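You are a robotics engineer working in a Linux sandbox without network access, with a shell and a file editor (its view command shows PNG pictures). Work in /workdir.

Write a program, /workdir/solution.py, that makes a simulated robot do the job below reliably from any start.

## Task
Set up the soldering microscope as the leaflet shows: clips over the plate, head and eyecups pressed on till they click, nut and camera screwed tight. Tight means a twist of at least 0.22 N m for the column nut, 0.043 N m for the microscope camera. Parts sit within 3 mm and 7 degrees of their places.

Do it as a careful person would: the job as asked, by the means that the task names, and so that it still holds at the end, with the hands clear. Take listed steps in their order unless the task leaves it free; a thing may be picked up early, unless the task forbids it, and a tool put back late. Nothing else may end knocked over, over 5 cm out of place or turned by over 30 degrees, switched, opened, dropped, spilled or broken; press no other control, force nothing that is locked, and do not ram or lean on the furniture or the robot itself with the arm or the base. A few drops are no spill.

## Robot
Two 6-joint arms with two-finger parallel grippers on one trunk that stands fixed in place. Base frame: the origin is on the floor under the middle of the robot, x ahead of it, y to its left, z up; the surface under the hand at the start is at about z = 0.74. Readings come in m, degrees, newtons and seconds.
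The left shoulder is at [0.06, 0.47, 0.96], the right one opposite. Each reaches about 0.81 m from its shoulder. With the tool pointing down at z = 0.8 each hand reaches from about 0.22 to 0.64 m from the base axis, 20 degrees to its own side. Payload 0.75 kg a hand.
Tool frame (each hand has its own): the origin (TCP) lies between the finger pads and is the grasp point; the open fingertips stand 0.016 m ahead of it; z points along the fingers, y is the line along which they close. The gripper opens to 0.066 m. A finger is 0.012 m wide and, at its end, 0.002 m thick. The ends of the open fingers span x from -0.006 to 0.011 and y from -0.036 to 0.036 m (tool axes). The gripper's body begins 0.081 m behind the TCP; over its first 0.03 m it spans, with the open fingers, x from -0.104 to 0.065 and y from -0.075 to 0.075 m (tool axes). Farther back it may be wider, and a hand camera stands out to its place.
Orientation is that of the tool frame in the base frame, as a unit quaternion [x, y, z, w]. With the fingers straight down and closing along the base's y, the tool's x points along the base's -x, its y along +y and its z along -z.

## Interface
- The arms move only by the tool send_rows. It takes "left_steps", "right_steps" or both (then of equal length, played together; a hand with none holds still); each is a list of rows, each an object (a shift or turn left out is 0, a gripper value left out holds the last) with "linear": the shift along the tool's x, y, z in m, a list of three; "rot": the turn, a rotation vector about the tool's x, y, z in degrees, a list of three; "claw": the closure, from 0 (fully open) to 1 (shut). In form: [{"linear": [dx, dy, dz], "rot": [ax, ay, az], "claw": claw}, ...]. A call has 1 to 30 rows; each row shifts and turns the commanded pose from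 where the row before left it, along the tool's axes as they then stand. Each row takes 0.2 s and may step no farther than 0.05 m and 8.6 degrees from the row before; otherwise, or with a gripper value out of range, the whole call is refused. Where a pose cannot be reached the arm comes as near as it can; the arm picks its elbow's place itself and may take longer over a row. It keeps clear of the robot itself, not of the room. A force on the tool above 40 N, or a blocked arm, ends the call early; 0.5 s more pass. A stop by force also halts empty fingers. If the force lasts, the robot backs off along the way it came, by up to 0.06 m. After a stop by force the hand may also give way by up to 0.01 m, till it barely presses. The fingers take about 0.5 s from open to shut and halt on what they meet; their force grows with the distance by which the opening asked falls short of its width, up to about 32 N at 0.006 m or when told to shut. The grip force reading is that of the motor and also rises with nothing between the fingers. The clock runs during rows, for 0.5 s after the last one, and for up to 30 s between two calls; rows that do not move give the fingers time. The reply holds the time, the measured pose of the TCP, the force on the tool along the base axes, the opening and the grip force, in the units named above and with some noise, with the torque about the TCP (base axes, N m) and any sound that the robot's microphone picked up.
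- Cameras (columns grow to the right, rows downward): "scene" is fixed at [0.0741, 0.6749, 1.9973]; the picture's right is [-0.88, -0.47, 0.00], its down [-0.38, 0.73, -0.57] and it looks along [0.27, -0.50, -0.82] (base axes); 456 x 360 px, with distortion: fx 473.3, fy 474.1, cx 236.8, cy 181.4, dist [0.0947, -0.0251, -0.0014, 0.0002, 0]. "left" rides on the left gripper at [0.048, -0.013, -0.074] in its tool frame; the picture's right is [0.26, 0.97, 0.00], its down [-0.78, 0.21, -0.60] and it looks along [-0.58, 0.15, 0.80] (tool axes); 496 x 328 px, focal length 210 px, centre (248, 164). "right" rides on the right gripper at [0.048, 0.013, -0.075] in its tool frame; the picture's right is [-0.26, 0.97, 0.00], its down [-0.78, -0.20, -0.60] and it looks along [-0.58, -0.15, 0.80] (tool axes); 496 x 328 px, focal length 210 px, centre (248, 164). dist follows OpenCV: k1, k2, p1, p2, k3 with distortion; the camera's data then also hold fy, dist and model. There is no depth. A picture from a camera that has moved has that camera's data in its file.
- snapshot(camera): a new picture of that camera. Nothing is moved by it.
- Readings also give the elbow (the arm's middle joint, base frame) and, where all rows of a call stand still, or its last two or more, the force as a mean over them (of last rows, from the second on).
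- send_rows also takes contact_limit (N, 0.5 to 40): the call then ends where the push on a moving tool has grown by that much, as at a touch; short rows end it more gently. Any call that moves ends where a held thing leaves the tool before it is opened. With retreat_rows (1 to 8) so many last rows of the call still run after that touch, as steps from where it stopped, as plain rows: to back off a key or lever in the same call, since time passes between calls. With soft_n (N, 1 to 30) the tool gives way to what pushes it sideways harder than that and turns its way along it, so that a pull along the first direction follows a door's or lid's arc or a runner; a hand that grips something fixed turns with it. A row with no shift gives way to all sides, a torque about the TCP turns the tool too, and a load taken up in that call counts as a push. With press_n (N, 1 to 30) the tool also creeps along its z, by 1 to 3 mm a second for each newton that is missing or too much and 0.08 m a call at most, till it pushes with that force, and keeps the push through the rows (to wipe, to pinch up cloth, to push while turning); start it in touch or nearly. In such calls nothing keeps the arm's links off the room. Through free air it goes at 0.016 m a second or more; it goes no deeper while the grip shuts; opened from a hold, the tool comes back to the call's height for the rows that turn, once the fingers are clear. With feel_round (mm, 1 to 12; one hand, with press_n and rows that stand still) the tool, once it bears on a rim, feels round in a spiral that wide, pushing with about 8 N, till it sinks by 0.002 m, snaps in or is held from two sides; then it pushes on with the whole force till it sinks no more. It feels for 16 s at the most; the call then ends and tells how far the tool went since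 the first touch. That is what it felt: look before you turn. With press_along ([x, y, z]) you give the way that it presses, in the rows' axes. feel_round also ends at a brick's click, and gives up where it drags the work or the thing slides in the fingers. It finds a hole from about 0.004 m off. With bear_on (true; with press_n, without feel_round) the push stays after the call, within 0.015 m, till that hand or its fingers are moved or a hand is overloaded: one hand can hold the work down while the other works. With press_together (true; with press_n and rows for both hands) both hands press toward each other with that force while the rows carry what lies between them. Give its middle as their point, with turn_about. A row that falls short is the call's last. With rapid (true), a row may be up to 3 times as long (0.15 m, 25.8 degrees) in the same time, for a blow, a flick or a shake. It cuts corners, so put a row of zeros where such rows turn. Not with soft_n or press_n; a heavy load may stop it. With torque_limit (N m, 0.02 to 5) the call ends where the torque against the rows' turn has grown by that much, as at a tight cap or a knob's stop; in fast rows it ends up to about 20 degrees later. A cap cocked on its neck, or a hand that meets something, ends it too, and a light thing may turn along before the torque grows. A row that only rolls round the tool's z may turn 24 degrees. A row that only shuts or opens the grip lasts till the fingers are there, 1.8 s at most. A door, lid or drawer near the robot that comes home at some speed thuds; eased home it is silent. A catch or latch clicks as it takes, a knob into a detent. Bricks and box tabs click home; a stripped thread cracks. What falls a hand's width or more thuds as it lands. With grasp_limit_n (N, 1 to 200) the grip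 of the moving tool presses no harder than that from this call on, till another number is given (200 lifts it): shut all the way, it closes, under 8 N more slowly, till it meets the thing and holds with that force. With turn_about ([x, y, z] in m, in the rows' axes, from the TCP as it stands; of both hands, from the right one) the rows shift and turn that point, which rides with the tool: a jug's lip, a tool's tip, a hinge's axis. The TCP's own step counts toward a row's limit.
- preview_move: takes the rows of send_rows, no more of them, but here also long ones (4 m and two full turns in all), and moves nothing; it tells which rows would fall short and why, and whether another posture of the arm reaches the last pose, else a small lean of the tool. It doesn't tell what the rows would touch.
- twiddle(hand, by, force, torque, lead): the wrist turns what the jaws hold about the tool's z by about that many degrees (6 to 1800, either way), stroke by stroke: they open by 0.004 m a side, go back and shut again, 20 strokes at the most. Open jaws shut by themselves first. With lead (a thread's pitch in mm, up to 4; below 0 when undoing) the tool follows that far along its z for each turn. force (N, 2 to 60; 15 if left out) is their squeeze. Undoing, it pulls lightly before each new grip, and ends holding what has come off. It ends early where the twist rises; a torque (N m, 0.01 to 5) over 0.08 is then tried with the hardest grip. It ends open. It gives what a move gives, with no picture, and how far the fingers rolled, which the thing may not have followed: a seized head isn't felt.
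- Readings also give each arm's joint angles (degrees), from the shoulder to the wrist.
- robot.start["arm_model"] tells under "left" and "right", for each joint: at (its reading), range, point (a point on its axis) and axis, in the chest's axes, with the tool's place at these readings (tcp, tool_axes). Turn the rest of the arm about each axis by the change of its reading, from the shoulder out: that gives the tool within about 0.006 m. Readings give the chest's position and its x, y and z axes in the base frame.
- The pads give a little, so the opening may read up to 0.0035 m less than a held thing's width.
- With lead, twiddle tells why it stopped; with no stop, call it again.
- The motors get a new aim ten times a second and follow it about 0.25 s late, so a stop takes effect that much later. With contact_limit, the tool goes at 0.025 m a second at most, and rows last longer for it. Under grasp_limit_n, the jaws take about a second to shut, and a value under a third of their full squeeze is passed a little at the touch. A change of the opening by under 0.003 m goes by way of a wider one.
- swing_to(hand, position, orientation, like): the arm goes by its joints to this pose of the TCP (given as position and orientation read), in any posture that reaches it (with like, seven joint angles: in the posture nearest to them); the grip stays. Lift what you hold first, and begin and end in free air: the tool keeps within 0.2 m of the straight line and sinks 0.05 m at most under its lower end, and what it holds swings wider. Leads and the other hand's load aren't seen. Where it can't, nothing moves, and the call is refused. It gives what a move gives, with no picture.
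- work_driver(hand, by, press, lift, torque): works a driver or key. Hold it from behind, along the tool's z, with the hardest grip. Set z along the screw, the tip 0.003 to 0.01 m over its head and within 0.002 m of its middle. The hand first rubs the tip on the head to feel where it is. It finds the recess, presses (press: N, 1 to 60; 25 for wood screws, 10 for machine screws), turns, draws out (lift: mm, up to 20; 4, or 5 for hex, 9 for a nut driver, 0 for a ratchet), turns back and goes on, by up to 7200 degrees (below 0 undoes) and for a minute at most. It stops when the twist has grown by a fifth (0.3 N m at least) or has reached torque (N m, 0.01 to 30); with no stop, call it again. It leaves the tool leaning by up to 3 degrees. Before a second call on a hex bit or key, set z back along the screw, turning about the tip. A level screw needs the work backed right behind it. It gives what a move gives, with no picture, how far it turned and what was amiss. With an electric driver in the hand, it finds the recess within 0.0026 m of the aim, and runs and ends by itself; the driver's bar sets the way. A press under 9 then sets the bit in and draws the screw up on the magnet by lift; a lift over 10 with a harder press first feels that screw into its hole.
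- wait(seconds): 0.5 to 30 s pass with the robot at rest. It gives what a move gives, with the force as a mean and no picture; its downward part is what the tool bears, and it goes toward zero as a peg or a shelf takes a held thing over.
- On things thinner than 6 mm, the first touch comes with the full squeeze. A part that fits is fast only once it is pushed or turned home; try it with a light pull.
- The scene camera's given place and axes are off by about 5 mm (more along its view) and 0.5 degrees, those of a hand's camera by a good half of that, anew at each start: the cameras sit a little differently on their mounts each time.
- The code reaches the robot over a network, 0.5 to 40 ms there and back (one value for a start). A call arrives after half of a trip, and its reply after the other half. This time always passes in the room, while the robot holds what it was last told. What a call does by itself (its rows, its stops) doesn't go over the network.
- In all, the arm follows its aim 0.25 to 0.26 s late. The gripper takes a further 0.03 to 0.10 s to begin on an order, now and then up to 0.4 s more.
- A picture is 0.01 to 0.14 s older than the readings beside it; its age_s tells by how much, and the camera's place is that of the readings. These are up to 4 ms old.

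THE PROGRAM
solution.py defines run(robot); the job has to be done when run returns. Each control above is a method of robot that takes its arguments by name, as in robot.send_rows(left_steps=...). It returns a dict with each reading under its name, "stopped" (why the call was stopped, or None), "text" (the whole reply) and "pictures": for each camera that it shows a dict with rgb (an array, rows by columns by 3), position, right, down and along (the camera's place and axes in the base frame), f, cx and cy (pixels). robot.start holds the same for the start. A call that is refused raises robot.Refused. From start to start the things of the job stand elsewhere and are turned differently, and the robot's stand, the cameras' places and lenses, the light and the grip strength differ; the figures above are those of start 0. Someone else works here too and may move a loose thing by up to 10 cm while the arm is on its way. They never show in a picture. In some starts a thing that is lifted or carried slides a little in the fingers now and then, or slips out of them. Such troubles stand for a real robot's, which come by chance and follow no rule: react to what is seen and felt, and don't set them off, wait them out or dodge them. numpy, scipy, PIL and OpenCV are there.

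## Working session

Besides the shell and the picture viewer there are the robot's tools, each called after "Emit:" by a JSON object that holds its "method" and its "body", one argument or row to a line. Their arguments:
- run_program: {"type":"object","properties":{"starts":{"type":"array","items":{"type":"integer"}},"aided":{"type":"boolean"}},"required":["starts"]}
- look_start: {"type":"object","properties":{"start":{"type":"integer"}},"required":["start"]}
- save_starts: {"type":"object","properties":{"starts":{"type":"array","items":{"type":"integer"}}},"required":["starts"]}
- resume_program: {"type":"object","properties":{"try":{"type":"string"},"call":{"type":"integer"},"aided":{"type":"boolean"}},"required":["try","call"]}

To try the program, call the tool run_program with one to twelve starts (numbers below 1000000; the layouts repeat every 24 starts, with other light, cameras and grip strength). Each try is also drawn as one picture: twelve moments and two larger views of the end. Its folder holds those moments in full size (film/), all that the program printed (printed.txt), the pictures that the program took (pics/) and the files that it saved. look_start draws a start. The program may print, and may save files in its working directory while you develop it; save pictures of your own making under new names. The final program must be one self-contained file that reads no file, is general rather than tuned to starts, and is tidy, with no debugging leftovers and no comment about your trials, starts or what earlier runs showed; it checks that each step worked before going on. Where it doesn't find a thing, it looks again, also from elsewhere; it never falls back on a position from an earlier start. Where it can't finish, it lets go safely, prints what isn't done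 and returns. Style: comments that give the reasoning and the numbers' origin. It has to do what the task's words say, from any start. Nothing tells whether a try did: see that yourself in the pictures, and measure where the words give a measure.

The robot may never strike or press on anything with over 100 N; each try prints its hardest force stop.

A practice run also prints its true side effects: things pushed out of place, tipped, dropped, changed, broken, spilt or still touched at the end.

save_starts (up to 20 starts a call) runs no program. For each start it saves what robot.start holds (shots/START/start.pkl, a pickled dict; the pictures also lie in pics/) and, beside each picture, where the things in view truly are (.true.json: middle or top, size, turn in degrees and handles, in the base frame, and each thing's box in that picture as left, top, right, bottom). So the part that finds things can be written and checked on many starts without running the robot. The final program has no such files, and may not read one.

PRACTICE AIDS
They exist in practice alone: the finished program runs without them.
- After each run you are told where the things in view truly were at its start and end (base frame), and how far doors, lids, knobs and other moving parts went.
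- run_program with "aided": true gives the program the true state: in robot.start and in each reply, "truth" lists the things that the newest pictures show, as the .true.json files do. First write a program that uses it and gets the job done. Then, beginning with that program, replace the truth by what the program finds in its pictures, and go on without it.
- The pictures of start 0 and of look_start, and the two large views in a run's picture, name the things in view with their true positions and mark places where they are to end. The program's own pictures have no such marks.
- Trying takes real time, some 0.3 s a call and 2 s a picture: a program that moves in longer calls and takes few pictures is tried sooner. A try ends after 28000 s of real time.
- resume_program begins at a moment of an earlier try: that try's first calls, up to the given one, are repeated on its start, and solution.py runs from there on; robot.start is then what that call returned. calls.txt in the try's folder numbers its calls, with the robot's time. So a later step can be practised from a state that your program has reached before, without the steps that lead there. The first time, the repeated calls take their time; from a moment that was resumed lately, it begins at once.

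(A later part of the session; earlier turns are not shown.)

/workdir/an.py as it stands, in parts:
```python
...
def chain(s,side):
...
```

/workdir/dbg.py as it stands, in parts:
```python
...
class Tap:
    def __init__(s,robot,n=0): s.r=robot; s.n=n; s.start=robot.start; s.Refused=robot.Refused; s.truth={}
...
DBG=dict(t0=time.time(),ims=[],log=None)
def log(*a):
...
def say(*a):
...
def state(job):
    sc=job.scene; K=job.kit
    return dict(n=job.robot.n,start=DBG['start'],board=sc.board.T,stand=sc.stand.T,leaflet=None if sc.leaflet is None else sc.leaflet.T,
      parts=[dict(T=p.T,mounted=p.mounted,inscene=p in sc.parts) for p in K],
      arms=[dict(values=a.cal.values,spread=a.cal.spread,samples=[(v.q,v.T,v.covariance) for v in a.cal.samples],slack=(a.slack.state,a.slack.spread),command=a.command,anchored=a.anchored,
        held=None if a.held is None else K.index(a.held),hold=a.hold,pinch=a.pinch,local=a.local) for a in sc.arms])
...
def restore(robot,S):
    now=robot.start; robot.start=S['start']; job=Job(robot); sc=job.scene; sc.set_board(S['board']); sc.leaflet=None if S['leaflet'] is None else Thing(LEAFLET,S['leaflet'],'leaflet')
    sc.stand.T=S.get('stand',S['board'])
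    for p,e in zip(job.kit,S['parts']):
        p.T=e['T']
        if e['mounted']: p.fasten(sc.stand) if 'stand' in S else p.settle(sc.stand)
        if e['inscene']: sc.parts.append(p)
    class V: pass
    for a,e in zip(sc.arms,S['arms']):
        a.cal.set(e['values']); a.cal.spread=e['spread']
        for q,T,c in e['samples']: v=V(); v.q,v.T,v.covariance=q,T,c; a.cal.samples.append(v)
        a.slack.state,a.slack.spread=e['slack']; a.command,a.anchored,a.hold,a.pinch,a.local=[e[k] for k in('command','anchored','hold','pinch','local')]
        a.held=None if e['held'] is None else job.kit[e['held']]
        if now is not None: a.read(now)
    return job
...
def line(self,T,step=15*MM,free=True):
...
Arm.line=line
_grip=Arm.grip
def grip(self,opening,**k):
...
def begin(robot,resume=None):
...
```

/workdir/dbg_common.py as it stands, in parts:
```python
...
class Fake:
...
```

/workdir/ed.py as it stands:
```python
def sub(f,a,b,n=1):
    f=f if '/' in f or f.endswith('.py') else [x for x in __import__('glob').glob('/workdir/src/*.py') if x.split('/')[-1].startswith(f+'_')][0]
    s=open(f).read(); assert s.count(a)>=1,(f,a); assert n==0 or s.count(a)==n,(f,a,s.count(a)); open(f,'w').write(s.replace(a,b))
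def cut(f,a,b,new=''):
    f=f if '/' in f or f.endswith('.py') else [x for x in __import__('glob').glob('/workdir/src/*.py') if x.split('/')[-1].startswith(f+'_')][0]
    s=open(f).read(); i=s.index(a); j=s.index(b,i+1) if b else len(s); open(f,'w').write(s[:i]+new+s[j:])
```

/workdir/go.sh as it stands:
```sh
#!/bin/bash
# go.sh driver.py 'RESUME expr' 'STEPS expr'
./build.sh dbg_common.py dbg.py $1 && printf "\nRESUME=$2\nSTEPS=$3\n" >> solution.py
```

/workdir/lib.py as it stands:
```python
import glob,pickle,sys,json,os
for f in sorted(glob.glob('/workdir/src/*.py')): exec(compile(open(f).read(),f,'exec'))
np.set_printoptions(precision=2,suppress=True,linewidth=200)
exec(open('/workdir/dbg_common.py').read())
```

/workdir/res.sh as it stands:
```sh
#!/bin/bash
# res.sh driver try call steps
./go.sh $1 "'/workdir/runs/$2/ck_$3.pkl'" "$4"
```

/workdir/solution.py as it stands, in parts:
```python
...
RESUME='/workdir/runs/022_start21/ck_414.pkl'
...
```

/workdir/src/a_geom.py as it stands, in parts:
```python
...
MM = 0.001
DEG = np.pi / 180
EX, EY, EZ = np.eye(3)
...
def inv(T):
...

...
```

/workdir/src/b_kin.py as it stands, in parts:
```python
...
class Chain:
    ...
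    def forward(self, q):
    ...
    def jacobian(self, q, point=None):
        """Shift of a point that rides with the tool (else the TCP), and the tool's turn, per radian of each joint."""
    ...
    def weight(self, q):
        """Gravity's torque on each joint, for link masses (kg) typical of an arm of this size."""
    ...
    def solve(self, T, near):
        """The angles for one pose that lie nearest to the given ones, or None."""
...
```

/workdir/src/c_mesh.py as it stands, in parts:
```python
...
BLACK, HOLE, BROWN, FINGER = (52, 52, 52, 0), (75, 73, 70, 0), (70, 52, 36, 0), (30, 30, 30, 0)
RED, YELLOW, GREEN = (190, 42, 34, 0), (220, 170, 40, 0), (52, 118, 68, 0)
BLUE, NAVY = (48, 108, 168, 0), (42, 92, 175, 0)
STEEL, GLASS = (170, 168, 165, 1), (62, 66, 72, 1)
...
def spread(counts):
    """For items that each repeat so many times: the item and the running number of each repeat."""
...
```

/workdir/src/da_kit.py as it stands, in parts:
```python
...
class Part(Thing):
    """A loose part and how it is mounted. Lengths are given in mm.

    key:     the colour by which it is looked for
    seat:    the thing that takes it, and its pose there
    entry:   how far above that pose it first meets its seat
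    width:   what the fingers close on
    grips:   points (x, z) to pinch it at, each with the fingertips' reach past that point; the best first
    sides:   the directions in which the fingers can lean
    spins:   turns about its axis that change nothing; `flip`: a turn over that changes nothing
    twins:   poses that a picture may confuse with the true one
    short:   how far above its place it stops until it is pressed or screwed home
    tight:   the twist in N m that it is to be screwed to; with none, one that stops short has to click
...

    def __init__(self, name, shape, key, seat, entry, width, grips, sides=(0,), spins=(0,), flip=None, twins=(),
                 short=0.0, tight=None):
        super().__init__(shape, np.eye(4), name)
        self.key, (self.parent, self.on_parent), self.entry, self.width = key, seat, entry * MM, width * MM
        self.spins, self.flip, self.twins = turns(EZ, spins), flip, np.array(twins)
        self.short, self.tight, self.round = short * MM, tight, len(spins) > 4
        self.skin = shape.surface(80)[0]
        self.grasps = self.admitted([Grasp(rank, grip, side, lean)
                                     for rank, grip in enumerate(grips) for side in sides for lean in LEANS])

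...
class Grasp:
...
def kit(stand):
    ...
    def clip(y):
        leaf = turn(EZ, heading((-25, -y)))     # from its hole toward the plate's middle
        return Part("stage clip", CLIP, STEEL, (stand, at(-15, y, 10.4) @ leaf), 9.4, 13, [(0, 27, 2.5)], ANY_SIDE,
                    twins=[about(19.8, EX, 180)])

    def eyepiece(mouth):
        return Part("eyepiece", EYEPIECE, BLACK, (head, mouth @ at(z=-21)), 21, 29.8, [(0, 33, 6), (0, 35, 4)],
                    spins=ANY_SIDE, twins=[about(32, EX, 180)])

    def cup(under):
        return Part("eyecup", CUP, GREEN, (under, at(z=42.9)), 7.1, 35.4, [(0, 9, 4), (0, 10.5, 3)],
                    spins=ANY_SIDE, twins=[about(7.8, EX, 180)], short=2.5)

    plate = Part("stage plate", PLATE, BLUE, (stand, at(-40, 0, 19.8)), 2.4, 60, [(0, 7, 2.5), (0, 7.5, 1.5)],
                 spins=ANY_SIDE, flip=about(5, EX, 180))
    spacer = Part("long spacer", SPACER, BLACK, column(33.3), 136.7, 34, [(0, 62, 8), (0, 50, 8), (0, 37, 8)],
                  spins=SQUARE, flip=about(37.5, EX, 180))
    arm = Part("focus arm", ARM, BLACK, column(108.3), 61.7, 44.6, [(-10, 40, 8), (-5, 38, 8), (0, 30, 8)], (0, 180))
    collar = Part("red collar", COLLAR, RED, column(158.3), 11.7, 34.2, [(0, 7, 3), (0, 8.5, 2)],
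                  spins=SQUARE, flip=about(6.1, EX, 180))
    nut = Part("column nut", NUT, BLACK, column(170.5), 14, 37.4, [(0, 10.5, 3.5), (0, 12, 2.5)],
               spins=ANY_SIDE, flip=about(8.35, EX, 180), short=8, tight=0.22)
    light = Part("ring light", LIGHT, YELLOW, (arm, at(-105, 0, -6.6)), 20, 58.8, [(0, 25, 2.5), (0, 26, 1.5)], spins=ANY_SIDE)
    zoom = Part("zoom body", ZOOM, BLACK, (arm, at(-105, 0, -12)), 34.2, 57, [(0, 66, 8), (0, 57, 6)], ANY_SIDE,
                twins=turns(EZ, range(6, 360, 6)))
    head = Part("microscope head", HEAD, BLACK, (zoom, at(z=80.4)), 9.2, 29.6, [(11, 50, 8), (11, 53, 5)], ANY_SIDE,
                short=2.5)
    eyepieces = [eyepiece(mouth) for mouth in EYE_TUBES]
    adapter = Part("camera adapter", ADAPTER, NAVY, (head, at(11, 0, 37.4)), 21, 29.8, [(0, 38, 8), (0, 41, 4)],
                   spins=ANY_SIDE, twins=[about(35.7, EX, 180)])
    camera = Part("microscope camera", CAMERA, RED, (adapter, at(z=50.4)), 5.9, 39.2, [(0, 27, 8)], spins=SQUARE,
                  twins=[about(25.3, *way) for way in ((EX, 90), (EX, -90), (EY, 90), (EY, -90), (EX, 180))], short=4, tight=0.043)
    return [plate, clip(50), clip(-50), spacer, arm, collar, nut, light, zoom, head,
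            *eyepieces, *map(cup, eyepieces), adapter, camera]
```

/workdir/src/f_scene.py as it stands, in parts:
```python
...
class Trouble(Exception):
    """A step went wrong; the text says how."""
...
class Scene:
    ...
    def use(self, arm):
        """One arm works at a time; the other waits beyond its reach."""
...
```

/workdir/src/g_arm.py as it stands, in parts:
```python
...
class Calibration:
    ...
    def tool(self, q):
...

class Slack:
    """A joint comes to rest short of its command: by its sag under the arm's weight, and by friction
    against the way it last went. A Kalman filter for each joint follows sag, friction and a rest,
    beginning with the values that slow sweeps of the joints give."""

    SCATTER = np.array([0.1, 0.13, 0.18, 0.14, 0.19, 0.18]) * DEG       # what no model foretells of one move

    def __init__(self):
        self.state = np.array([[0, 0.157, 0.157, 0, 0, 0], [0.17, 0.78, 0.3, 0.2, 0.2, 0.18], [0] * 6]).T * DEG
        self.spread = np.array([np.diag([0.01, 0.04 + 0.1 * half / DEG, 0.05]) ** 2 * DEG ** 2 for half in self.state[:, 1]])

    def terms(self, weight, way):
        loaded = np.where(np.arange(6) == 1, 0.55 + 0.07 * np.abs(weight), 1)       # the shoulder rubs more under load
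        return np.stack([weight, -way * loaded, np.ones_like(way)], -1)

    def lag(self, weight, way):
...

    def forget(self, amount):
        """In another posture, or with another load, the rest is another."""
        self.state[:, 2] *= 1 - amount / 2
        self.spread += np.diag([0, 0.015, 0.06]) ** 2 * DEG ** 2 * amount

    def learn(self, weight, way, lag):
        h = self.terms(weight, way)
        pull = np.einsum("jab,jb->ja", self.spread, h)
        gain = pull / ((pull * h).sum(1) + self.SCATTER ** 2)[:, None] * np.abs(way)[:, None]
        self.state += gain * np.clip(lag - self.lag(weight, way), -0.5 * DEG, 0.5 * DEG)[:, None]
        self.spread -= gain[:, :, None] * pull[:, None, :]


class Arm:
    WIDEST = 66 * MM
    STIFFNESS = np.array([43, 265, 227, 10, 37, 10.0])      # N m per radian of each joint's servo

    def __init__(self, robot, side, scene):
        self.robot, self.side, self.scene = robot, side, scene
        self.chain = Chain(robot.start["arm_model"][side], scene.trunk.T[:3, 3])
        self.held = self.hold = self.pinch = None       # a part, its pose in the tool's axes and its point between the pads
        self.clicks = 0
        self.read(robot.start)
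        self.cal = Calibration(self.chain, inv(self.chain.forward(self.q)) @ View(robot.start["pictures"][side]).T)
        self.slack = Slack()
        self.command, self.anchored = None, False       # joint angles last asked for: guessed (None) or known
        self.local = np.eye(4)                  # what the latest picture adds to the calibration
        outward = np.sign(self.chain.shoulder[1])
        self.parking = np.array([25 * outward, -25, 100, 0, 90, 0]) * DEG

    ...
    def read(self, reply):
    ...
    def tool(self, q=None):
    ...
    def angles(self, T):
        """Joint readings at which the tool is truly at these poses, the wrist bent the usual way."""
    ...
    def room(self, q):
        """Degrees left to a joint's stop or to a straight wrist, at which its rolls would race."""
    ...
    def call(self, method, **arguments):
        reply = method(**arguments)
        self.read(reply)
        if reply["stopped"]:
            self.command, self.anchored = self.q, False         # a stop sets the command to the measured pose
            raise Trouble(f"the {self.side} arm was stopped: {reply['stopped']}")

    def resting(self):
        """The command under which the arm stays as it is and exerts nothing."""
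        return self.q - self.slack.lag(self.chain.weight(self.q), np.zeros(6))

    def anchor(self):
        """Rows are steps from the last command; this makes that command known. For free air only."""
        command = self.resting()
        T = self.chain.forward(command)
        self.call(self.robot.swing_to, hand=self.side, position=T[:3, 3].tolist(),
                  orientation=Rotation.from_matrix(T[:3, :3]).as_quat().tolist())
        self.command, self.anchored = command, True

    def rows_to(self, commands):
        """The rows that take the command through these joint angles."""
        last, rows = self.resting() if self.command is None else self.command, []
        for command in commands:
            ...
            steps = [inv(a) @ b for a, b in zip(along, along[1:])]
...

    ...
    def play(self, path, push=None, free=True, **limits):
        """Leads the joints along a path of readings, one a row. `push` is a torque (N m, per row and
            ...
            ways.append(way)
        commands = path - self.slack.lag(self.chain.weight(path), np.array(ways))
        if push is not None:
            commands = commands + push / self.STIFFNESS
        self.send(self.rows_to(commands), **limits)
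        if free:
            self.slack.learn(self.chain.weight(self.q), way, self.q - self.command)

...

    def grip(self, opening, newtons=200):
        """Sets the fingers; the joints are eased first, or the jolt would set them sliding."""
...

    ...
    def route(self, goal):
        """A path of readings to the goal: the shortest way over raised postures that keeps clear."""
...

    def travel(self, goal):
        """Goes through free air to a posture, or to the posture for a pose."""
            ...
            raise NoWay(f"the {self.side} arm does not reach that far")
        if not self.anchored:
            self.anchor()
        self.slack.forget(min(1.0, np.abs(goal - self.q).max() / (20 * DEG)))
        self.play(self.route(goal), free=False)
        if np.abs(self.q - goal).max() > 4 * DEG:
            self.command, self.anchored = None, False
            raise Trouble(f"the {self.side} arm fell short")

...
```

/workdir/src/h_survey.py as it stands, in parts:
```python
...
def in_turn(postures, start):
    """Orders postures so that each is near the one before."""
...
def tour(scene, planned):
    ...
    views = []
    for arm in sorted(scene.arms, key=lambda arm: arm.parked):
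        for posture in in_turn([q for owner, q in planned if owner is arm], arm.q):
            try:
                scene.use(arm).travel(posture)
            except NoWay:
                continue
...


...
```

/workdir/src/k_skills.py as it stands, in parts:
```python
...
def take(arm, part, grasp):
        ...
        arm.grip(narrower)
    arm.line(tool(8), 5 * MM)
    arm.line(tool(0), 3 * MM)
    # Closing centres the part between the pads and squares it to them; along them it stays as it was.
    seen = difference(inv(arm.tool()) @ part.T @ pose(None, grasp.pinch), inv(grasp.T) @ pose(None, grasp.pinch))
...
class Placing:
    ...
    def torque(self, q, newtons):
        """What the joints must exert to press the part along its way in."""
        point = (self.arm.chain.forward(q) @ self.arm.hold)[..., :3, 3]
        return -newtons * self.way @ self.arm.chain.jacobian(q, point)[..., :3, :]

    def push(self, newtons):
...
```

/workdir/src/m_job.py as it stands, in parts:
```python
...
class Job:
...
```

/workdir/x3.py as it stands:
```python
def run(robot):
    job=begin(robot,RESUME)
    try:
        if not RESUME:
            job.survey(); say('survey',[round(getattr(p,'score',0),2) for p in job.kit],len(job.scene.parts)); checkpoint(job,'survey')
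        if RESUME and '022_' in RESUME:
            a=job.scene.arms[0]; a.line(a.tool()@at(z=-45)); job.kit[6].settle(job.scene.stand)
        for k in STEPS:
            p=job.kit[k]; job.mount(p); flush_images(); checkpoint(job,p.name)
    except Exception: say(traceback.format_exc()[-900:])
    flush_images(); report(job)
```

Emit:
{"method": "resume_program", "body": {
  "try": "022_start21",
  "call": 414
}}

```text
start 21: the program ran to its end; ended at 793 s after 32 calls; force stops 0; side effects: none; picture: runs/025_start21/film.png
truly, at the start (base frame, m): stage plate middle [0.271, 0.173, 0.753], turned -123.0 degrees; stage clip middle [0.38, 0.428, 0.745], turned 129.0 degrees; stage clip middle [0.341, 0.346, 0.753], turned -174.0 degrees; long spacer middle [0.441, 0.306, 0.785], turned 88.0 degrees; focus arm middle [0.444, 0.236, 0.773], turned -90.0 degrees; red collar middle [0.362, 0.12, 0.754], turned 84.0 degrees; ring light middle [0.501, 0.404, 0.759], turned 5.0 degrees; zoom body middle [0.579, -0.038, 0.785], turned 63.0 degrees; eyepiece middle [0.394, -0.205, 0.773], turned 71.0 degrees; eyepiece middle [0.317, -0.453, 0.765], turned -30.0 degrees; camera adapter middle [0.312, -0.267, 0.776], turned -132.0 degrees; column nut middle [0.492, 0.336, 0.756], turned -90.0 degrees; microscope head middle [0.394, -0.4, 0.781], turned 94.0 degrees; eyecup middle [0.589, 0.046, 0.748], turned -127.0 degrees; eyecup middle [0.497, -0.384, 0.754], turned -78.0 degrees; microscope camera middle [0.607, -0.118, 0.761], turned -96.0 degrees
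truly, at the end (base frame, m): stage plate middle [0.352, 0.002, 0.773], turned -148.0 degrees; stage clip middle [0.38, 0.428, 0.745], turned 129.0 degrees; stage clip middle [0.37, 0.035, 0.776], turned -25.0 degrees; long spacer middle [0.458, 0.002, 0.819], turned 90.0 degrees; focus arm middle [0.4, 0.002, 0.882], turned -90.0 degrees; red collar middle [0.458, 0.002, 0.913], turned 89.0 degrees; ring light middle [0.501, 0.405, 0.758], turned 5.0 degrees; zoom body middle [0.579, -0.038, 0.785], turned 63.0 degrees; eyepiece middle [0.394, -0.205, 0.773], turned 71.0 degrees; eyepiece middle [0.317, -0.453, 0.765], turned -30.0 degrees; camera adapter middle [0.312, -0.267, 0.776], turned -132.0 degrees; column nut middle [0.458, 0.002, 0.927], turned 1.0 degrees; microscope head middle [0.394, -0.401, 0.781], turned 94.0 degrees; eyecup middle [0.589, 0.046, 0.748], turned -127.0 degrees; eyecup middle [0.497, -0.384, 0.754], turned -78.0 degrees; microscope camera middle [0.607, -0.118, 0.761], turned -96.0 degrees
[415] PLAN ring light left cost 1.4 lean 0 final True 1s
[421] before [0.06, -1.37, 0.32, 0.65, 0.31, -0.57] w [ 0.   6.8  3.3  0.   0.1 -0. ]
[426] before [0.13, -1.14, 0.57, 0.37, 0.04, -0.34] w [ 0.   6.8  3.4  0.   0.1 -0. ]
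[432] after [-0.07, -0.13, 0.06, -0.0, -0.11, 0.2] w [ 0.   6.8  3.4  0.   0.1 -0. ]
[437] after [-0.1, -0.03, -0.06, 0.06, -0.04, -0.07] w [ 0.   6.8  3.4  0.   0.1 -0. ]
[446] gripped [-0.03, -0.2, 0.12, 0.03, -0.13, -0.0] w [ 0.   6.7  3.4  0.   0.1 -0. ]
```

```bash
cd /workdir && python - <<'E'
from ed import *
cut('g','    def forget(self, amount):','class Arm:','''    def forget(self, amount):
        """In another posture, or with another load, the rest is another."""
        self.spread += np.diag([0, 0.015, 0.06]) ** 2 * DEG ** 2 * amount

    def reset(self):
        self.state[:, 2] = self.spread[:, 2] = self.spread[:, :, 2] = 0
        self.spread[:, 2, 2] = (0.06 * DEG) ** 2

    def learn(self, weight, way, lag):
        h, surprise = self.terms(weight, way), np.clip(lag - self.lag(weight, way), -0.7 * DEG, 0.7 * DEG) * np.abs(way)
        # A surprise far beyond the scatter means that the command has shifted, as it may with a fixed thing in the fingers.
        self.spread[:, 2, 2] += np.maximum(surprise ** 2 - (2 * self.SCATTER) ** 2, 0) / 2
        pull = np.einsum("jab,jb->ja", self.spread, h)
        gain = pull / ((pull * h).sum(1) + self.SCATTER ** 2)[:, None] * np.abs(way)[:, None]
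        self.state += gain * surprise[:, None]
        self.spread -= gain[:, :, None] * pull[:, None, :]


''')
sub('g','''        self.command, self.anchored = None, False       # joint angles last asked for: guessed (None) or known
''','''        self.command = self.resting()           # the joint angles last asked for
''')
sub('g','''            self.command, self.anchored = self.q, False         # a stop sets the command to the measured pose
''','''            self.command = self.q               # a stop sets the command to the measured pose
            self.slack.reset()
''')
sub('g','''        command = self.resting()
        T = self.chain.forward(command)
''','''        self.slack.reset()
        command = self.resting()
        T = self.chain.forward(command)
''')
sub('g','self.command, self.anchored = command, True','self.command = command')
sub('g','last, rows = self.resting() if self.command is None else self.command, []','last, rows = self.command, []')
sub('g','''        if not self.anchored:
            self.anchor()
        self.slack.forget(min(1.0, np.abs(goal - self.q).max() / (20 * DEG)))
        self.play(self.route(goal), free=False)
        if np.abs(self.q - goal).max() > 4 * DEG:
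            self.command, self.anchored = None, False
''','''        path = self.route(goal)
        if anchored:
            self.anchor()
        self.slack.forget(1)
        self.play(path, free=False)
        if np.abs(self.q - goal).max() > 4 * DEG:
''')
sub('g','def travel(self, goal):','def travel(self, goal, anchored=True):')
sub('g','''    def grip(self, opening''','''    def reach(self, T, step):
        """A straight move that is corrected once if need be. Returns the distance that is left."""
        for _ in range(2):
            self.line(T, step)
            miss = np.linalg.norm(self.tool()[:3, 3] - T[:3, 3])
            if miss < 1.6 * MM:
                break
        return miss

    def grip(self, opening''')
sub('k','''    arm.line(tool(8), 5 * MM)
    arm.line(tool(0), 3 * MM)
''','''    arm.reach(tool(8), 5 * MM)
    if arm.reach(tool(0), 3 * MM) > 3.5 * MM:
        arm.line(tool(45), free=False)
        raise Trouble(f"the fingers do not get round the {part.name}")
''')
sub('h','''    for arm in sorted(scene.arms, key=lambda arm: arm.parked):
        for posture in in_turn([q for owner, q in planned if owner is arm], arm.q):
            try:
                scene.use(arm).travel(posture)
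''','''    for arm in sorted(scene.arms, key=lambda arm: arm.parked):
        for k, posture in enumerate(in_turn([q for owner, q in planned if owner is arm], arm.q)):
            try:
                scene.use(arm).travel(posture, anchored=k == 0)
''')
sub('dbg.py',"command=a.command,anchored=a.anchored,","command=a.command,")
sub('dbg.py',"a.command,a.anchored,a.hold,a.pinch,a.local=[e[k] for k in('command','anchored','hold','pinch','local')]","a.command,a.hold,a.pinch,a.local=[e[k] for k in('command','hold','pinch','local')]")
E
./res.sh x3.py 022_start21 414 '[7,8,9]'
```

```text
2171 solution.py
```

Emit:
{"method": "resume_program", "body": {
  "try": "022_start21",
  "call": 414,
  "aided": true
}}

```text
start 21: the program ran to its end; ended at 798 s after 40 calls; force stops 1, the hardest at 40 N; side effects: mi zoom is still touched; picture: runs/026_start21/film.png
truly, at the start (base frame, m): stage plate middle [0.271, 0.173, 0.753], turned -123.0 degrees; stage clip middle [0.38, 0.428, 0.745], turned 129.0 degrees; stage clip middle [0.341, 0.346, 0.753], turned -174.0 degrees; long spacer middle [0.441, 0.306, 0.785], turned 88.0 degrees; focus arm middle [0.444, 0.236, 0.773], turned -90.0 degrees; red collar middle [0.362, 0.12, 0.754], turned 84.0 degrees; ring light middle [0.501, 0.404, 0.759], turned 5.0 degrees; zoom body middle [0.579, -0.038, 0.785], turned 63.0 degrees; eyepiece middle [0.394, -0.205, 0.773], turned 71.0 degrees; eyepiece middle [0.317, -0.453, 0.765], turned -30.0 degrees; camera adapter middle [0.312, -0.267, 0.776], turned -132.0 degrees; column nut middle [0.492, 0.336, 0.756], turned -90.0 degrees; microscope head middle [0.394, -0.4, 0.781], turned 94.0 degrees; eyecup middle [0.589, 0.046, 0.748],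 turned -127.0 degrees; eyecup middle [0.497, -0.384, 0.754], turned -78.0 degrees; microscope camera middle [0.607, -0.118, 0.761], turned -96.0 degrees
truly, at the end (base frame, m): stage plate middle [0.352, 0.002, 0.773], turned -148.0 degrees; stage clip middle [0.38, 0.428, 0.745], turned 129.0 degrees; stage clip middle [0.37, 0.035, 0.776], turned -25.0 degrees; long spacer middle [0.458, 0.001, 0.819], turned 90.0 degrees; focus arm middle [0.4, 0.002, 0.882], turned -90.0 degrees; red collar middle [0.458, 0.002, 0.913], turned 89.0 degrees; ring light middle [0.353, 0.002, 0.865], turned -54.0 degrees; zoom body middle [0.56, -0.053, 0.79], turned 62.0 degrees; eyepiece middle [0.394, -0.205, 0.773], turned 71.0 degrees; eyepiece middle [0.317, -0.453, 0.765], turned -30.0 degrees; camera adapter middle [0.312, -0.267, 0.776], turned -132.0 degrees; column nut middle [0.458, 0.002, 0.927], turned 1.0 degrees; microscope head middle [0.394, -0.401, 0.781], turned 94.0 degrees; eyecup middle [0.589, 0.046, 0.748], turned -127.0 degrees; eyecup middle [0.497, -0.384, 0.754], turned -78.0 degrees; microscope camera middle [0.607, -0.118, 0.761], turned -96.0 degrees
[415] PLAN ring light left cost 1.4 lean 0 final True 1s
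[440] PLAN zoom body right cost 3.3 lean 40 final False 5s
[454] lf.arm.travel(self.tool(self.entry + 22 * MM))
    ~~~~~~~~~~~~~~~^^^^^^^^^^^^^^^^^^^^^^^^^^^^^^^^^
  File "solution.py", line 1227, in travel
    self.play(path, free=False)
    ~~~~~~~~~^^^^^^^^^^^^^^^^^^
  File "solution.py", line 1114, in play
    self.send(self.rows_to(commands), **limits)
    ~~~~~~~~~^^^^^^^^^^^^^^^^^^^^^^^^^^^^^^^^^^
  File "solution.py", line 1099, in send
    self.call(self.robot.send_rows, **{self.side + "_steps": rows[first:first + 30]}, **limits)
    ~~~~~~~~~^^^^^^^^^^^^^^^^^^^^^^^^^^^^^^^^^^^^^^^^^^^^^^^^^^^^^^^^^^^^^^^^^^^^^^^^^^^^^^^^^^
  File "solution.py", line 1069, in call
    raise Trouble(f"the {self.side} arm was stopped: {reply['stopped']}")
<run_path>.Trouble: the right arm was stopped: stopped in row 4 (right hand): the force on the tool passed its limit at 40 N (the readings are from after the stop); the commanded pose is now the measured one

[454]    stage plate off seat [0. 0. 0.] tilt 0.0
[454]    stage clip off seat [-0.  0. -0.] tilt 0.0
[454]    long spacer off seat [0. 0. 0.] tilt 0.0
[454]    focus arm off seat [ 0.2 -0.5  0.6] tilt 0.2
[454]    red collar off seat [0. 0. 0.] tilt 0.0
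[454]    column nut off seat [0. 0. 0.] tilt 0.0
[454]    ring light off seat [0. 0. 0.] tilt 0.0
```

```bash
cd /workdir && cat runs/026_start21/log.txt | cut -c1-200 | sed -n 8,58p; ls runs/026_start21
```

```text
[415] PLAN ring light left cost 1.4 lean 0 final True 1s
[418]   grip 66.0 -> 66.1 0.0 [ 0.4  0.5 -0.1  0.1 -0.1  0. ]
[419] look local [ 0.  -0.2 -0.  -0.   0.   0. ] stand [0. 0. 0.] 0.00 | ring light 0.88/391 d[ 0.1  0.3  0.3  0.1 -0.3 -0.2] truth-me [-0.1  0.4 -0.8] tilt 10/10
[420]   line 26 miss [-0.4  0.2  0.5 -0.  -0.2  0.4] F [1.  0.1 2.7]
[421] look local [-0.   0.1  0.1 -0.  -0.   0. ] stand [0. 0. 0.] 0.00 | ring light 0.85/835 d[ 0.  -0.  -0.  -0.1 -0.1 -0.5] truth-me [-0.1  0.4 -0.7] tilt 10/10
[422]   line 13 miss [ 0.8 -0.4  1.2  0.1 -0.2 -0.3] F [-6.   0.9  2.4]
[423]   line 9 miss [-1.7  0.2 -0.1  0.1  0.1 -0.2] F [-2.1 -0.3  2.3]
[424]   line 2 miss [ 0.1  0.4  0.3  0.1 -0.1 -0.2] F [-8.   0.4  2.3]
[425]   grip 0.0 -> 56.7 32.8 [0.3 1.  0.1 0.2 0.  0.1]
[426]   line 30 miss [ 1.6  0.9  1.4  0.3 -0.3 -0.1] F [ 1.7  0.5 -5.2]
[427] look local [ 0.1 -0.2  0.  -0.1 -0.   0. ] stand [0. 0. 0.] 0.00 | held 0.88/482 d[-0.5 -0.1  0.1  0.2 -0.2 -0.1] truth-me [ 0.3  0.2 -0.1] tilt 10/10
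[430] look local [-0.2 -0.4 -0.7  0.1 -0.1  0.1] stand [0.3 0.2 0.2] 0.80 | focus arm 0.73/337 d[ 0.3  0.1  0.3 -0.1  0.2 -0.1] truth-me [0.6 0.8 0.2] tilt 0/0 | held 0.78/521 d[-0.   0.   0.   0.   0
[431]   line 12 miss [ 0.3 -0.2  1.5 -0.2 -0.4 -0. ] F [  8.  -13.9   0.1]
[432] look local [ 0.  -0.4 -0.6  0.  -0.1 -0. ] stand [0.5 0.4 0.2] 0.80 | focus arm 0.70/312 d[ 0.2  0.1  0.2 -0.1 -0.  -0.1] truth-me [0.4 0.6 0.1] tilt 0/0 | held 0.75/520 d[-0.   0.   0.   0.   0
[433]   line 7 miss [ 0.6 -0.6  0.8 -0.1 -0.2 -0. ] F [ 4.6 -7.4  1.2]
[434]   line 10 miss [-0.1  0.2 -2.6  0.1  0.3 -0. ] F [-0.4 -1.   2. ]
[434]  enter() h 30.4 -> 11.9 [-0.4 -1.   2. ]
[435]   line 15 miss [ 0.4 -0.1  3.   0.2 -0.2  0.3] F [ 2.8 -4.3 11.1]
[436] look local [-0.2 -0.  -0.6  0.  -0.1  0. ] stand [0.5 0.5 0.2] 0.83 | focus arm 0.65/299 d[ 0.3  0.1  0.1  0.  -0.3 -0. ] truth-me [0.2 0.5 0.2] tilt 0/0 | held 0.72/521 d[-0.2  0.   0.3 -0.2 -0
[436]  lower() h 11.9 -> 0.2 [ 2.8 -4.3 11.1]
[437]   grip 66.0 -> 66.1 0.0 [ 0.  -0.4 -0.1 -0.2 -0.1  0. ]
[438]   line 12 miss [-0.3 -0.7 -0.  -0.2 -0.1 -0. ] F [ 2.  -3.  -3.7]
[439]   line 28 miss [-0.2 -0.3 -0.  -0.2 -0.1 -0. ] F [ 1.9 -2.9 -3.7]
[440] look local [ 0.1 -0.2 -0.6 -0.1 -0.   0.1] stand [0.5 0.5 0.2] 0.79 | ring light 0.78/425 d[ 0.2 -0.1 -0.3  0.1 -0.2  0.5] truth-me [-0.   0.5  0.7] tilt 0/1
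[440] settle ring light [ 0.5 -0.1  0.6  0. ]
[440] CHECKPOINT ring light real 48s
[440] PLAN zoom body right cost 3.3 lean 40 final False 5s
[445] look local [ 0.1  0.1  0.1  0.  -0.  -0. ] stand [0.4 0.5 0.2] 0.67 | zoom body 0.73/508 d[-0.6  0.  -1.1  0.2  0.3  0.2] truth-me [-0.3 -0.4  0.1] tilt 0/0
[446]   line 26 miss [-0.3  0.3  0.5  0.2  0.5 -0. ] F [-11.6  -6.6   2.7]
[447] look local [-0.2 -0.1 -0.1 -0.   0.  -0. ] stand [0.3 0.5 0.2] 0.64 | zoom body 0.69/1079 d[-0.   0.1 -0.1 -0.   0.1 -0. ] truth-me [-0.3 -0.5  0.2] tilt 0/0
[448]   line 13 miss [ 0.4 -0.3  1.1  0.  -0.1 -0.1] F [-11.4  -7.6   2.5]
[449]   line 9 miss [-1.2 -0.7  0.6 -0.2 -0.2  0. ] F [-10.2  -7.7   2.5]
[450]   grip 0.0 -> 54.8 32.6 [ 0.5  0.4  0.5  0.1 -0.1  0. ]
[451]   line 30 miss [ -0.5  -0.6 -10.7  -0.5   0.7   0.1] F [  2.4   2.2 -10. ]
[452] look local [-0.  -0.   0.1  0.1  0.  -0.1] stand [0.3 0.5 0.2] 0.00 | held 0.63/659 d[ 1.3 -0.1 -0.4 -0.1  0.3  0.3] truth-me [-0.9 -0.4  0.6] tilt 1/1
[454] REPLY send_rows stopped in row 4 (right hand): the force on the tool passed its limit at 40 N (the readings are from after the stop); the commanded pose is now the measured one {'stops so far': 
stops so far: 1, the hardest at 40 N
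stopped in row 4 (right hand): the force on the tool passed its limit at 40 N (the readings are from after the stop); the commanded pose is now the measured one
[454] lf.arm.travel(self.tool(self.entry + 22 * MM))
    ~~~~~~~~~~~~~~~^^^^^^^^^^^^^^^^^^^^^^^^^^^^^^^^^
  File "solution.py", line 1227, in travel
    self.play(path, free=False)
    ~~~~~~~~~^^^^^^^^^^^^^^^^^^
  File "solution.py", line 1114, in play
    self.send(self.rows_to(commands), **limits)
    ~~~~~~~~~^^^^^^^^^^^^^^^^^^^^^^^^^^^^^^^^^^
  File "solution.py", line 1099, in send
    self.call(self.robot.send_rows, **{self.side + "_steps": rows[first:first + 30]}, **limits)
    ~~~~~~~~~^^^^^^^^^^^^^^^^^^^^^^^^^^^^^^^^^^^^^^^^^^^^^^^^^^^^^^^^^^^^^^^^^^^^^^^^^^^^^^^^^^
  File "solution.py", line 1069, in call
    raise Trouble(f"the {self.side} arm was stopped: {reply['stopped']}")
calls.txt
ck_440.pkl
film
film.png
im_440.jpg
im_454.jpg
log.txt
obs.pkl
pics
printed.txt
solution.py
```

View /workdir/runs/026_start21/im_454.jpg

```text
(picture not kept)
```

```bash
cd /workdir && grep -h -A1 "grip 0.0\|PLAN" runs/01[5-9]_start21/log.txt | grep "PLAN\|line 3" | cut -c1-110; python - <<'E'
from ed import *
cut('g','    def terms(self, weight, way):','    def forget','''    def terms(self, weight, load, way):
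        loaded = np.where(np.arange(6) == 1, 0.55 + 0.07 * np.abs(weight + load), 1)       # the shoulder rubs more under load
        return np.stack([weight, -way * loaded, np.ones_like(way)], -1)

    def lag(self, weight, load, way):
        return (self.terms(weight, load, way) * self.state).sum(-1) + load / STIFFNESS

''')
sub('g','''    def learn(self, weight, way, lag):
        h, surprise = self.terms(weight, way), np.clip(lag - self.lag(weight, way), -0.7 * DEG, 0.7 * DEG) * np.abs(way)
''','''    def learn(self, weight, load, way, lag):
        h = self.terms(weight, load, way)
        surprise = np.clip(lag - self.lag(weight, load, way), -0.7 * DEG, 0.7 * DEG) * np.abs(way)
''')
sub('g','''    STIFFNESS = np.array([43, 265, 227, 10, 37, 10.0])      # N m per radian of each joint's servo
''','')
sub('g','''class Slack:
    """A joint comes to rest short of its command: by its sag under the arm's weight, and by friction
''','''STIFFNESS = np.array([43, 265, 227, 10, 37, 10.0])      # N m per radian of each joint's servo


class Slack:
    """A joint comes to rest short of its command: by its sag under the arm's weight and a load, and by friction
''')
sub('g','self.STIFFNESS','STIFFNESS')
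sub('g','''    def resting(self):
        """The command under which the arm stays as it is and exerts nothing."""
        return self.q - self.slack.lag(self.chain.weight(self.q), np.zeros(6))
''','''    def torque(self, q, force, point):
        """What a force at a point of the held part puts on each joint."""
        point = (self.chain.forward(q) @ self.hold @ np.r_[point, 1])[..., :3]
        return force @ self.chain.jacobian(q, point)[..., :3, :]

    def weights(self, q):
        """The joints' torques from the arm's own weight and from that of the held part."""
        load = 0 * q if self.held is None else self.torque(q, -9.81 * self.held.mass * EZ, self.held.shape.middle)
        return self.chain.weight(q), load

    def resting(self):
        """The command under which the arm stays as it is and presses on nothing."""
        return self.q - self.slack.lag(*self.weights(self.q), np.zeros(6))
''')
sub('g','self.slack.lag(self.chain.weight(path), np.array(ways))','self.slack.lag(*self.weights(path), np.array(ways))')
sub('g','self.slack.learn(self.chain.weight(self.q), way,','self.slack.learn(*self.weights(self.q), way,')
sub('k','''        point = (self.arm.chain.forward(q) @ self.arm.hold)[..., :3, 3]
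        return -newtons * self.way @ self.arm.chain.jacobian(q, point)[..., :3, :]
''','''        return self.arm.torque(q, -newtons * self.way, np.zeros(3))
''')
sub('da','def __init__(self, name, shape, key, seat,','def __init__(self, name, shape, key, mass, seat,')
sub('da','''        self.spins, self.flip, self.twins = turns''','''        self.mass, self.spins, self.flip, self.twins = mass, turns''')
sub('da','''    seat:    the thing''','''    mass:    in kg, from the arm's sag under it
    seat:    the thing''')
for a,m in [('CLIP, STEEL',0.01),('EYEPIECE, BLACK',0.06),('CUP, GREEN',0.01),('PLATE, BLUE',0.03),('SPACER, BLACK',0.05),('ARM, BLACK',0.2),('COLLAR, RED',0.01),('NUT, BLACK',0.02),('LIGHT, YELLOW',0.04),('ZOOM, BLACK',0.42),('HEAD, BLACK',0.35),('ADAPTER, NAVY',0.05),('CAMERA, RED',0.08)]:
    sub('da',a+',',f'{a}, {m},')
sub('dbg.py',"_grip=Arm.grip","""_learn=Slack.learn
def learn(self,w,load,way,lag):
    arm=[a for a in DBG['job'].scene.arms if a.slack is self][0]
    if arm.held is not None:
        r=(lag-self.lag(w,load,way)+self.state[:,2])*np.abs(way); g=load/arm.held.mass/STIFFNESS*np.abs(way); W=g/self.SCATTER**2
        if W@g>0: log(f'   mass {arm.held.name} {arm.held.mass+W@r/(W@g):.2f} +- {(W@g)**-.5:.2f}')
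    _learn(self,w,load,way,lag)
Slack.learn=learn
_grip=Arm.grip""")
E
./res.sh x3.py 026_start21 440 '[8,9,10,11]'
```

```text
[94] PLAN stage plate left cost 2.3 lean 0 final True 1s
[115] PLAN stage clip left cost 4.6 lean 45 final True 0s
[125]   line 30 miss [ 0.9  1.1  0.9  0.6 -0.1  0. ] F [ 5.1  0.5 -6.4]
[138] PLAN long spacer left cost 2.3 lean 30 final True 0s
[148]   line 30 miss [ 0.9  1.2  0.7  0.5 -0.1  0. ] F [ 0.2 -0.7 -6.4]
[190] PLAN focus arm left cost 2.3 lean 30 final True 0s
[199]   line 30 miss [-1.1  0.6 -1.7  0.2  0.5 -0.1] F [ 2.   0.1 -9.4]
[213] PLAN red collar left cost 3.6 lean -20 final True 0s
[223]   line 30 miss [ 1.5 -0.6  1.1  0.1 -0.  -0.1] F [-0.4 -0.3 -6.2]
[236] PLAN column nut left cost 1.7 lean -20 final True 1s
[246]   line 30 miss [ 1.5 -1.2  1.8 -0.2 -0.3 -0.1] F [ 1.6 -0.1 -5. ]
2192 solution.py
```

Emit:
{"method": "resume_program", "body": {
  "try": "026_start21",
  "call": 440,
  "aided": true
}}

```text
start 21: the program ran to its end; ended at 800 s after 15 calls; force stops 1, the hardest at 40 N; side effects: mi zoom is still touched; picture: runs/027_start21/film.png
truly, at the start (base frame, m): stage plate middle [0.271, 0.173, 0.753], turned -123.0 degrees; stage clip middle [0.38, 0.428, 0.745], turned 129.0 degrees; stage clip middle [0.341, 0.346, 0.753], turned -174.0 degrees; long spacer middle [0.441, 0.306, 0.785], turned 88.0 degrees; focus arm middle [0.444, 0.236, 0.773], turned -90.0 degrees; red collar middle [0.362, 0.12, 0.754], turned 84.0 degrees; ring light middle [0.501, 0.404, 0.759], turned 5.0 degrees; zoom body middle [0.579, -0.038, 0.785], turned 63.0 degrees; eyepiece middle [0.394, -0.205, 0.773], turned 71.0 degrees; eyepiece middle [0.317, -0.453, 0.765], turned -30.0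 degrees; camera adapter middle [0.312, -0.267, 0.776], turned -132.0 degrees; column nut middle [0.492, 0.336, 0.756], turned -90.0 degrees; microscope head middle [0.394, -0.4, 0.781], turned 94.0 degrees; eyecup middle [0.589, 0.046, 0.748], turned -127.0 degrees; eyecup middle [0.497, -0.384, 0.754], turned -78.0 degrees; microscope camera middle [0.607, -0.118, 0.761], turned -96.0 degrees
truly, at the end (base frame, m): stage plate middle [0.352, 0.002, 0.773], turned -148.0 degrees; stage clip middle [0.38, 0.428, 0.745], turned 129.0 degrees; stage clip middle [0.37, 0.035, 0.776], turned -25.0 degrees; long spacer middle [0.458, 0.001, 0.819], turned 90.0 degrees; focus arm middle [0.4, 0.002, 0.882], turned -90.0 degrees; red collar middle [0.458, 0.002, 0.913], turned 89.0 degrees; ring light middle [0.353, 0.002, 0.865], turned -54.0 degrees; zoom body middle [0.568, -0.046, 0.805], turned 62.0 degrees; eyepiece middle [0.394, -0.205, 0.773], turned 71.0 degrees; eyepiece middle [0.317, -0.453, 0.765], turned -30.0 degrees; camera adapter middle [0.312, -0.267, 0.776], turned -132.0 degrees; column nut middle [0.458, 0.002, 0.927], turned 1.0 degrees; microscope head middle [0.394, -0.401, 0.781], turned 94.0 degrees; eyecup middle [0.589, 0.046, 0.748], turned -127.0 degrees; eyecup middle [0.497, -0.384, 0.754], turned -78.0 degrees; microscope camera middle [0.607, -0.118, 0.761], turned -96.0 degrees
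[440] PLAN zoom body right cost 3.3 lean 40 final False 5s
[455] lf.arm.travel(self.tool(self.entry + 22 * MM))
    ~~~~~~~~~~~~~~~^^^^^^^^^^^^^^^^^^^^^^^^^^^^^^^^^
  File "solution.py", line 1241, in travel
    self.play(path, free=False)
    ~~~~~~~~~^^^^^^^^^^^^^^^^^^
  File "solution.py", line 1128, in play
    self.send(self.rows_to(commands), **limits)
    ~~~~~~~~~^^^^^^^^^^^^^^^^^^^^^^^^^^^^^^^^^^
  File "solution.py", line 1113, in send
    self.call(self.robot.send_rows, **{self.side + "_steps": rows[first:first + 30]}, **limits)
    ~~~~~~~~~^^^^^^^^^^^^^^^^^^^^^^^^^^^^^^^^^^^^^^^^^^^^^^^^^^^^^^^^^^^^^^^^^^^^^^^^^^^^^^^^^^
  File "solution.py", line 1073, in call
    raise Trouble(f"the {self.side} arm was stopped: {reply['stopped']}")
<run_path>.Trouble: the right arm was stopped: stopped in row 3 (right hand): the force on the tool passed its limit at 40 N (the readings are from after the stop); the commanded pose is now the measured one

[455]    stage plate off seat [-0.  0.  0.] tilt 0.0
[455]    stage clip off seat [-0. -0.  0.] tilt 0.0
[455]    long spacer off seat [ 0. -0.  0.] tilt 0.0
[455]    focus arm off seat [ 0.2 -0.5  0.6] tilt 0.2
[455]    red collar off seat [0. 0. 0.] tilt 0.0
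[455]    column nut off seat [-0.  0.  0.] tilt 0.0
[455]    ring light off seat [0. 0. 0.] tilt 0.0
```

```bash
cd /workdir && cat runs/027_start21/log.txt | cut -c1-160 | sed -n 6,16p; ls runs/027_start21/film; python - <<'E'
exec(open('lib.py').read())
L=[]
f=open('runs/027_start21/obs.pkl','rb')
try:
    while 1: L.append(pickle.load(f))
except EOFError: pass
o=L[-1]; T=o['T']@inv(o['mount']); job=Job(Fake(21)); a=job.scene.arms[1]; q=a.angles(T); print(np.degrees(q), a.room(q), np.degrees(a.chain.crank), a.chain.upper,a.chain.fore)
J=a.chain.jacobian(q); print(np.linalg.inv(J.T)[:3])
E
```

```text
[449]   line 3 miss [-0.9 -0.2  0.3  0.3  0.4 -0.3] F [-9.4 -7.6  2.9]
[450]   line 9 miss [-0.2 -0.6  0.   0.2  0.2 -0.4] F [-12.1  -8.1   2.1]
[451]   grip 0.0 -> 55.0 33.4 [-0.3  0.1 -0.8 -0.1  0.3  0. ]
[452]    mass zoom body 0.18 +- 0.05
[452]   line 30 miss [ 1.5  2.6  3.4  1.1 -0.2 -0.4] F [ 2.1  2.  -9.9]
[453] look local [-0.1 -0.  -0.   0.   0.  -0. ] stand [0.4 0.5 0.2] 0.00 | held 0.65/659 d[-0.7 -0.  -0.8  0.  -0.3 -0.3] truth-me [-0.6 -0.6  0.5] tilt 1/1
[455] REPLY send_rows stopped in row 3 (right hand): the force on the tool passed its limit at 40 N (the readings are from after the stop); the commanded pose i
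stops so far: 1, the hardest at 40 N
stopped in row 3 (right hand): the force on the tool passed its limit at 40 N (the readings are from after the stop); the commanded pose is now the measured one
[455] lf.arm.travel(self.tool(self.entry + 22 * MM))
    ~~~~~~~~~~~~~~~^^^^^^^^^^^^^^^^^^^^^^^^^^^^^^^^^
00_735s.png
01_735s.png
02_735s.png
03_779s.png
04_779s.png
05_779s.png
06_779s.png
07_779s.png
08_779s.png
09_800s.png
10_800s.png
11_800s.png
[ 38.    48.54  64.12  15.49  28.08 -20.36] 20.08427848389234 11.222421419491027 0.3058535241988961 0.3000854653114384
[[-1.14  2.98 -5.83  0.03  3.02 -0.54]
 [ 1.46  2.33 -4.55 -2.98  1.78  4.01]
 [-0.   -1.58 -0.52 -1.05  2.03  1.19]]
```

View /workdir/runs/027_start21/film.png

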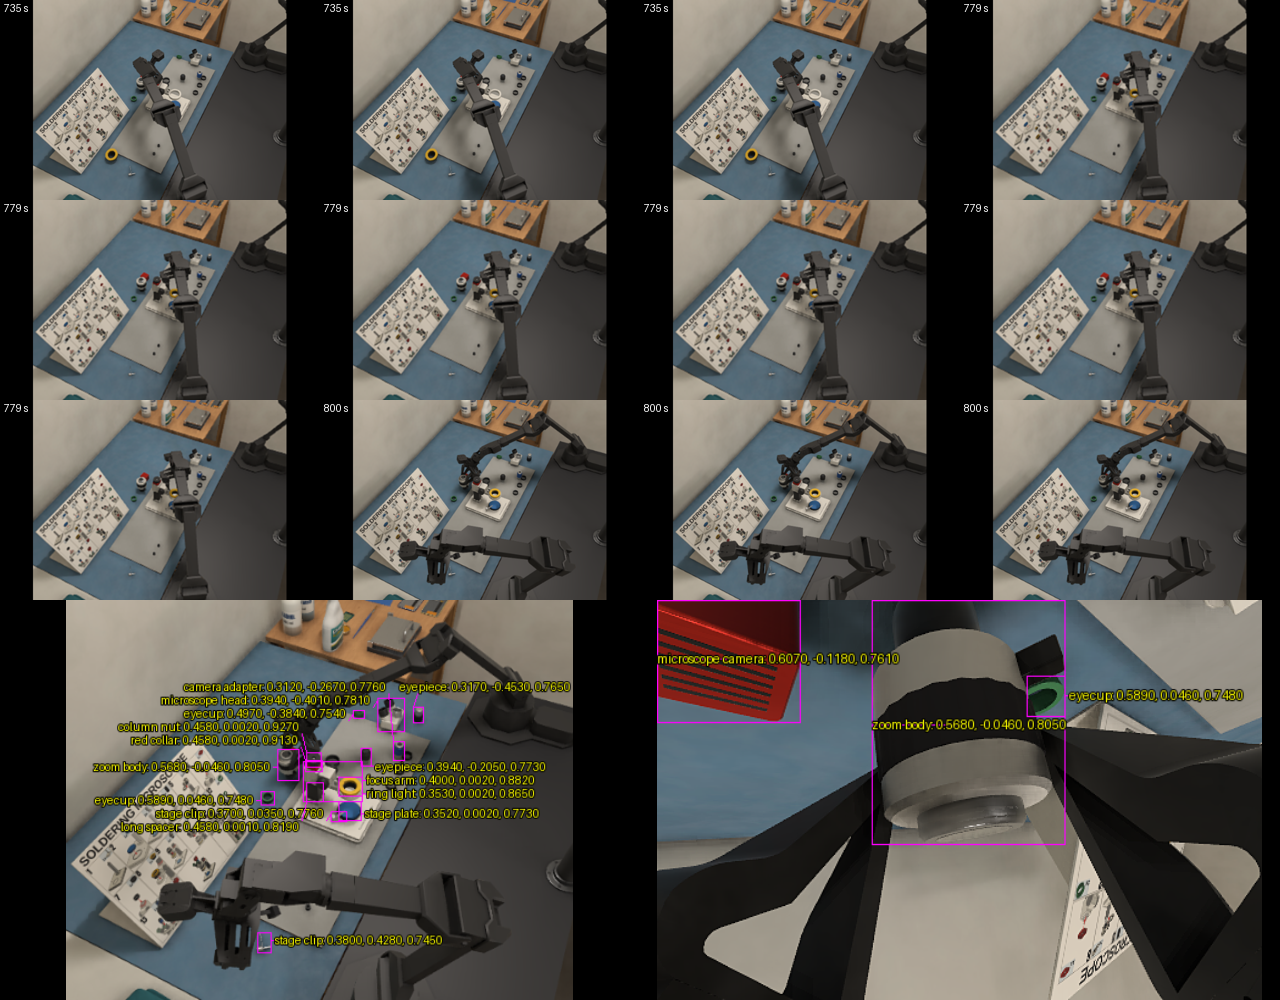

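```bash
cd /workdir && cat > x4.py <<'E'
def run(robot):
    job=begin(robot,RESUME); sc=job.scene; arm=sc.use(sc.arms[1])
    try:
        for bend in (65,50,38,26):
            def Q(b): return np.array([10,76-b/2-11.2,b+11.2,0,50,0])*DEG
            for rate in (1.5,4,7,11):
                out=[]
                arm.travel(Q(bend))
                for a,b in((bend,bend+22),(bend+22,bend)):
                    n=int(round(22/rate)); path=np.linspace(Q(a),Q(b),n+1)[1:]
                    try:
                        arm.play(path,free=False); F=np.array(arm.reply['right_wrist_force']); way=np.sign(Q(b)-Q(a))
                        w=arm.chain.weight(arm.q); tau=(arm.command-arm.q+w*arm.slack.state[:,0])*STIFFNESS
                        out.append(f"{np.linalg.norm(F):.0f}/{np.linalg.norm(np.linalg.solve(arm.chain.jacobian(arm.q).T,tau)[:3]):.0f}")
                    except Trouble as e: out.append('STOP'+str(e)[41:48]); arm.travel(Q(b))
                say(bend,rate,*out,'z',round(arm.tool()[2,3],2))
    except Exception: say(traceback.format_exc()[-300:])
E
./res.sh x4.py 026_start21 440 '[]'
```

```text
2198 solution.py
```

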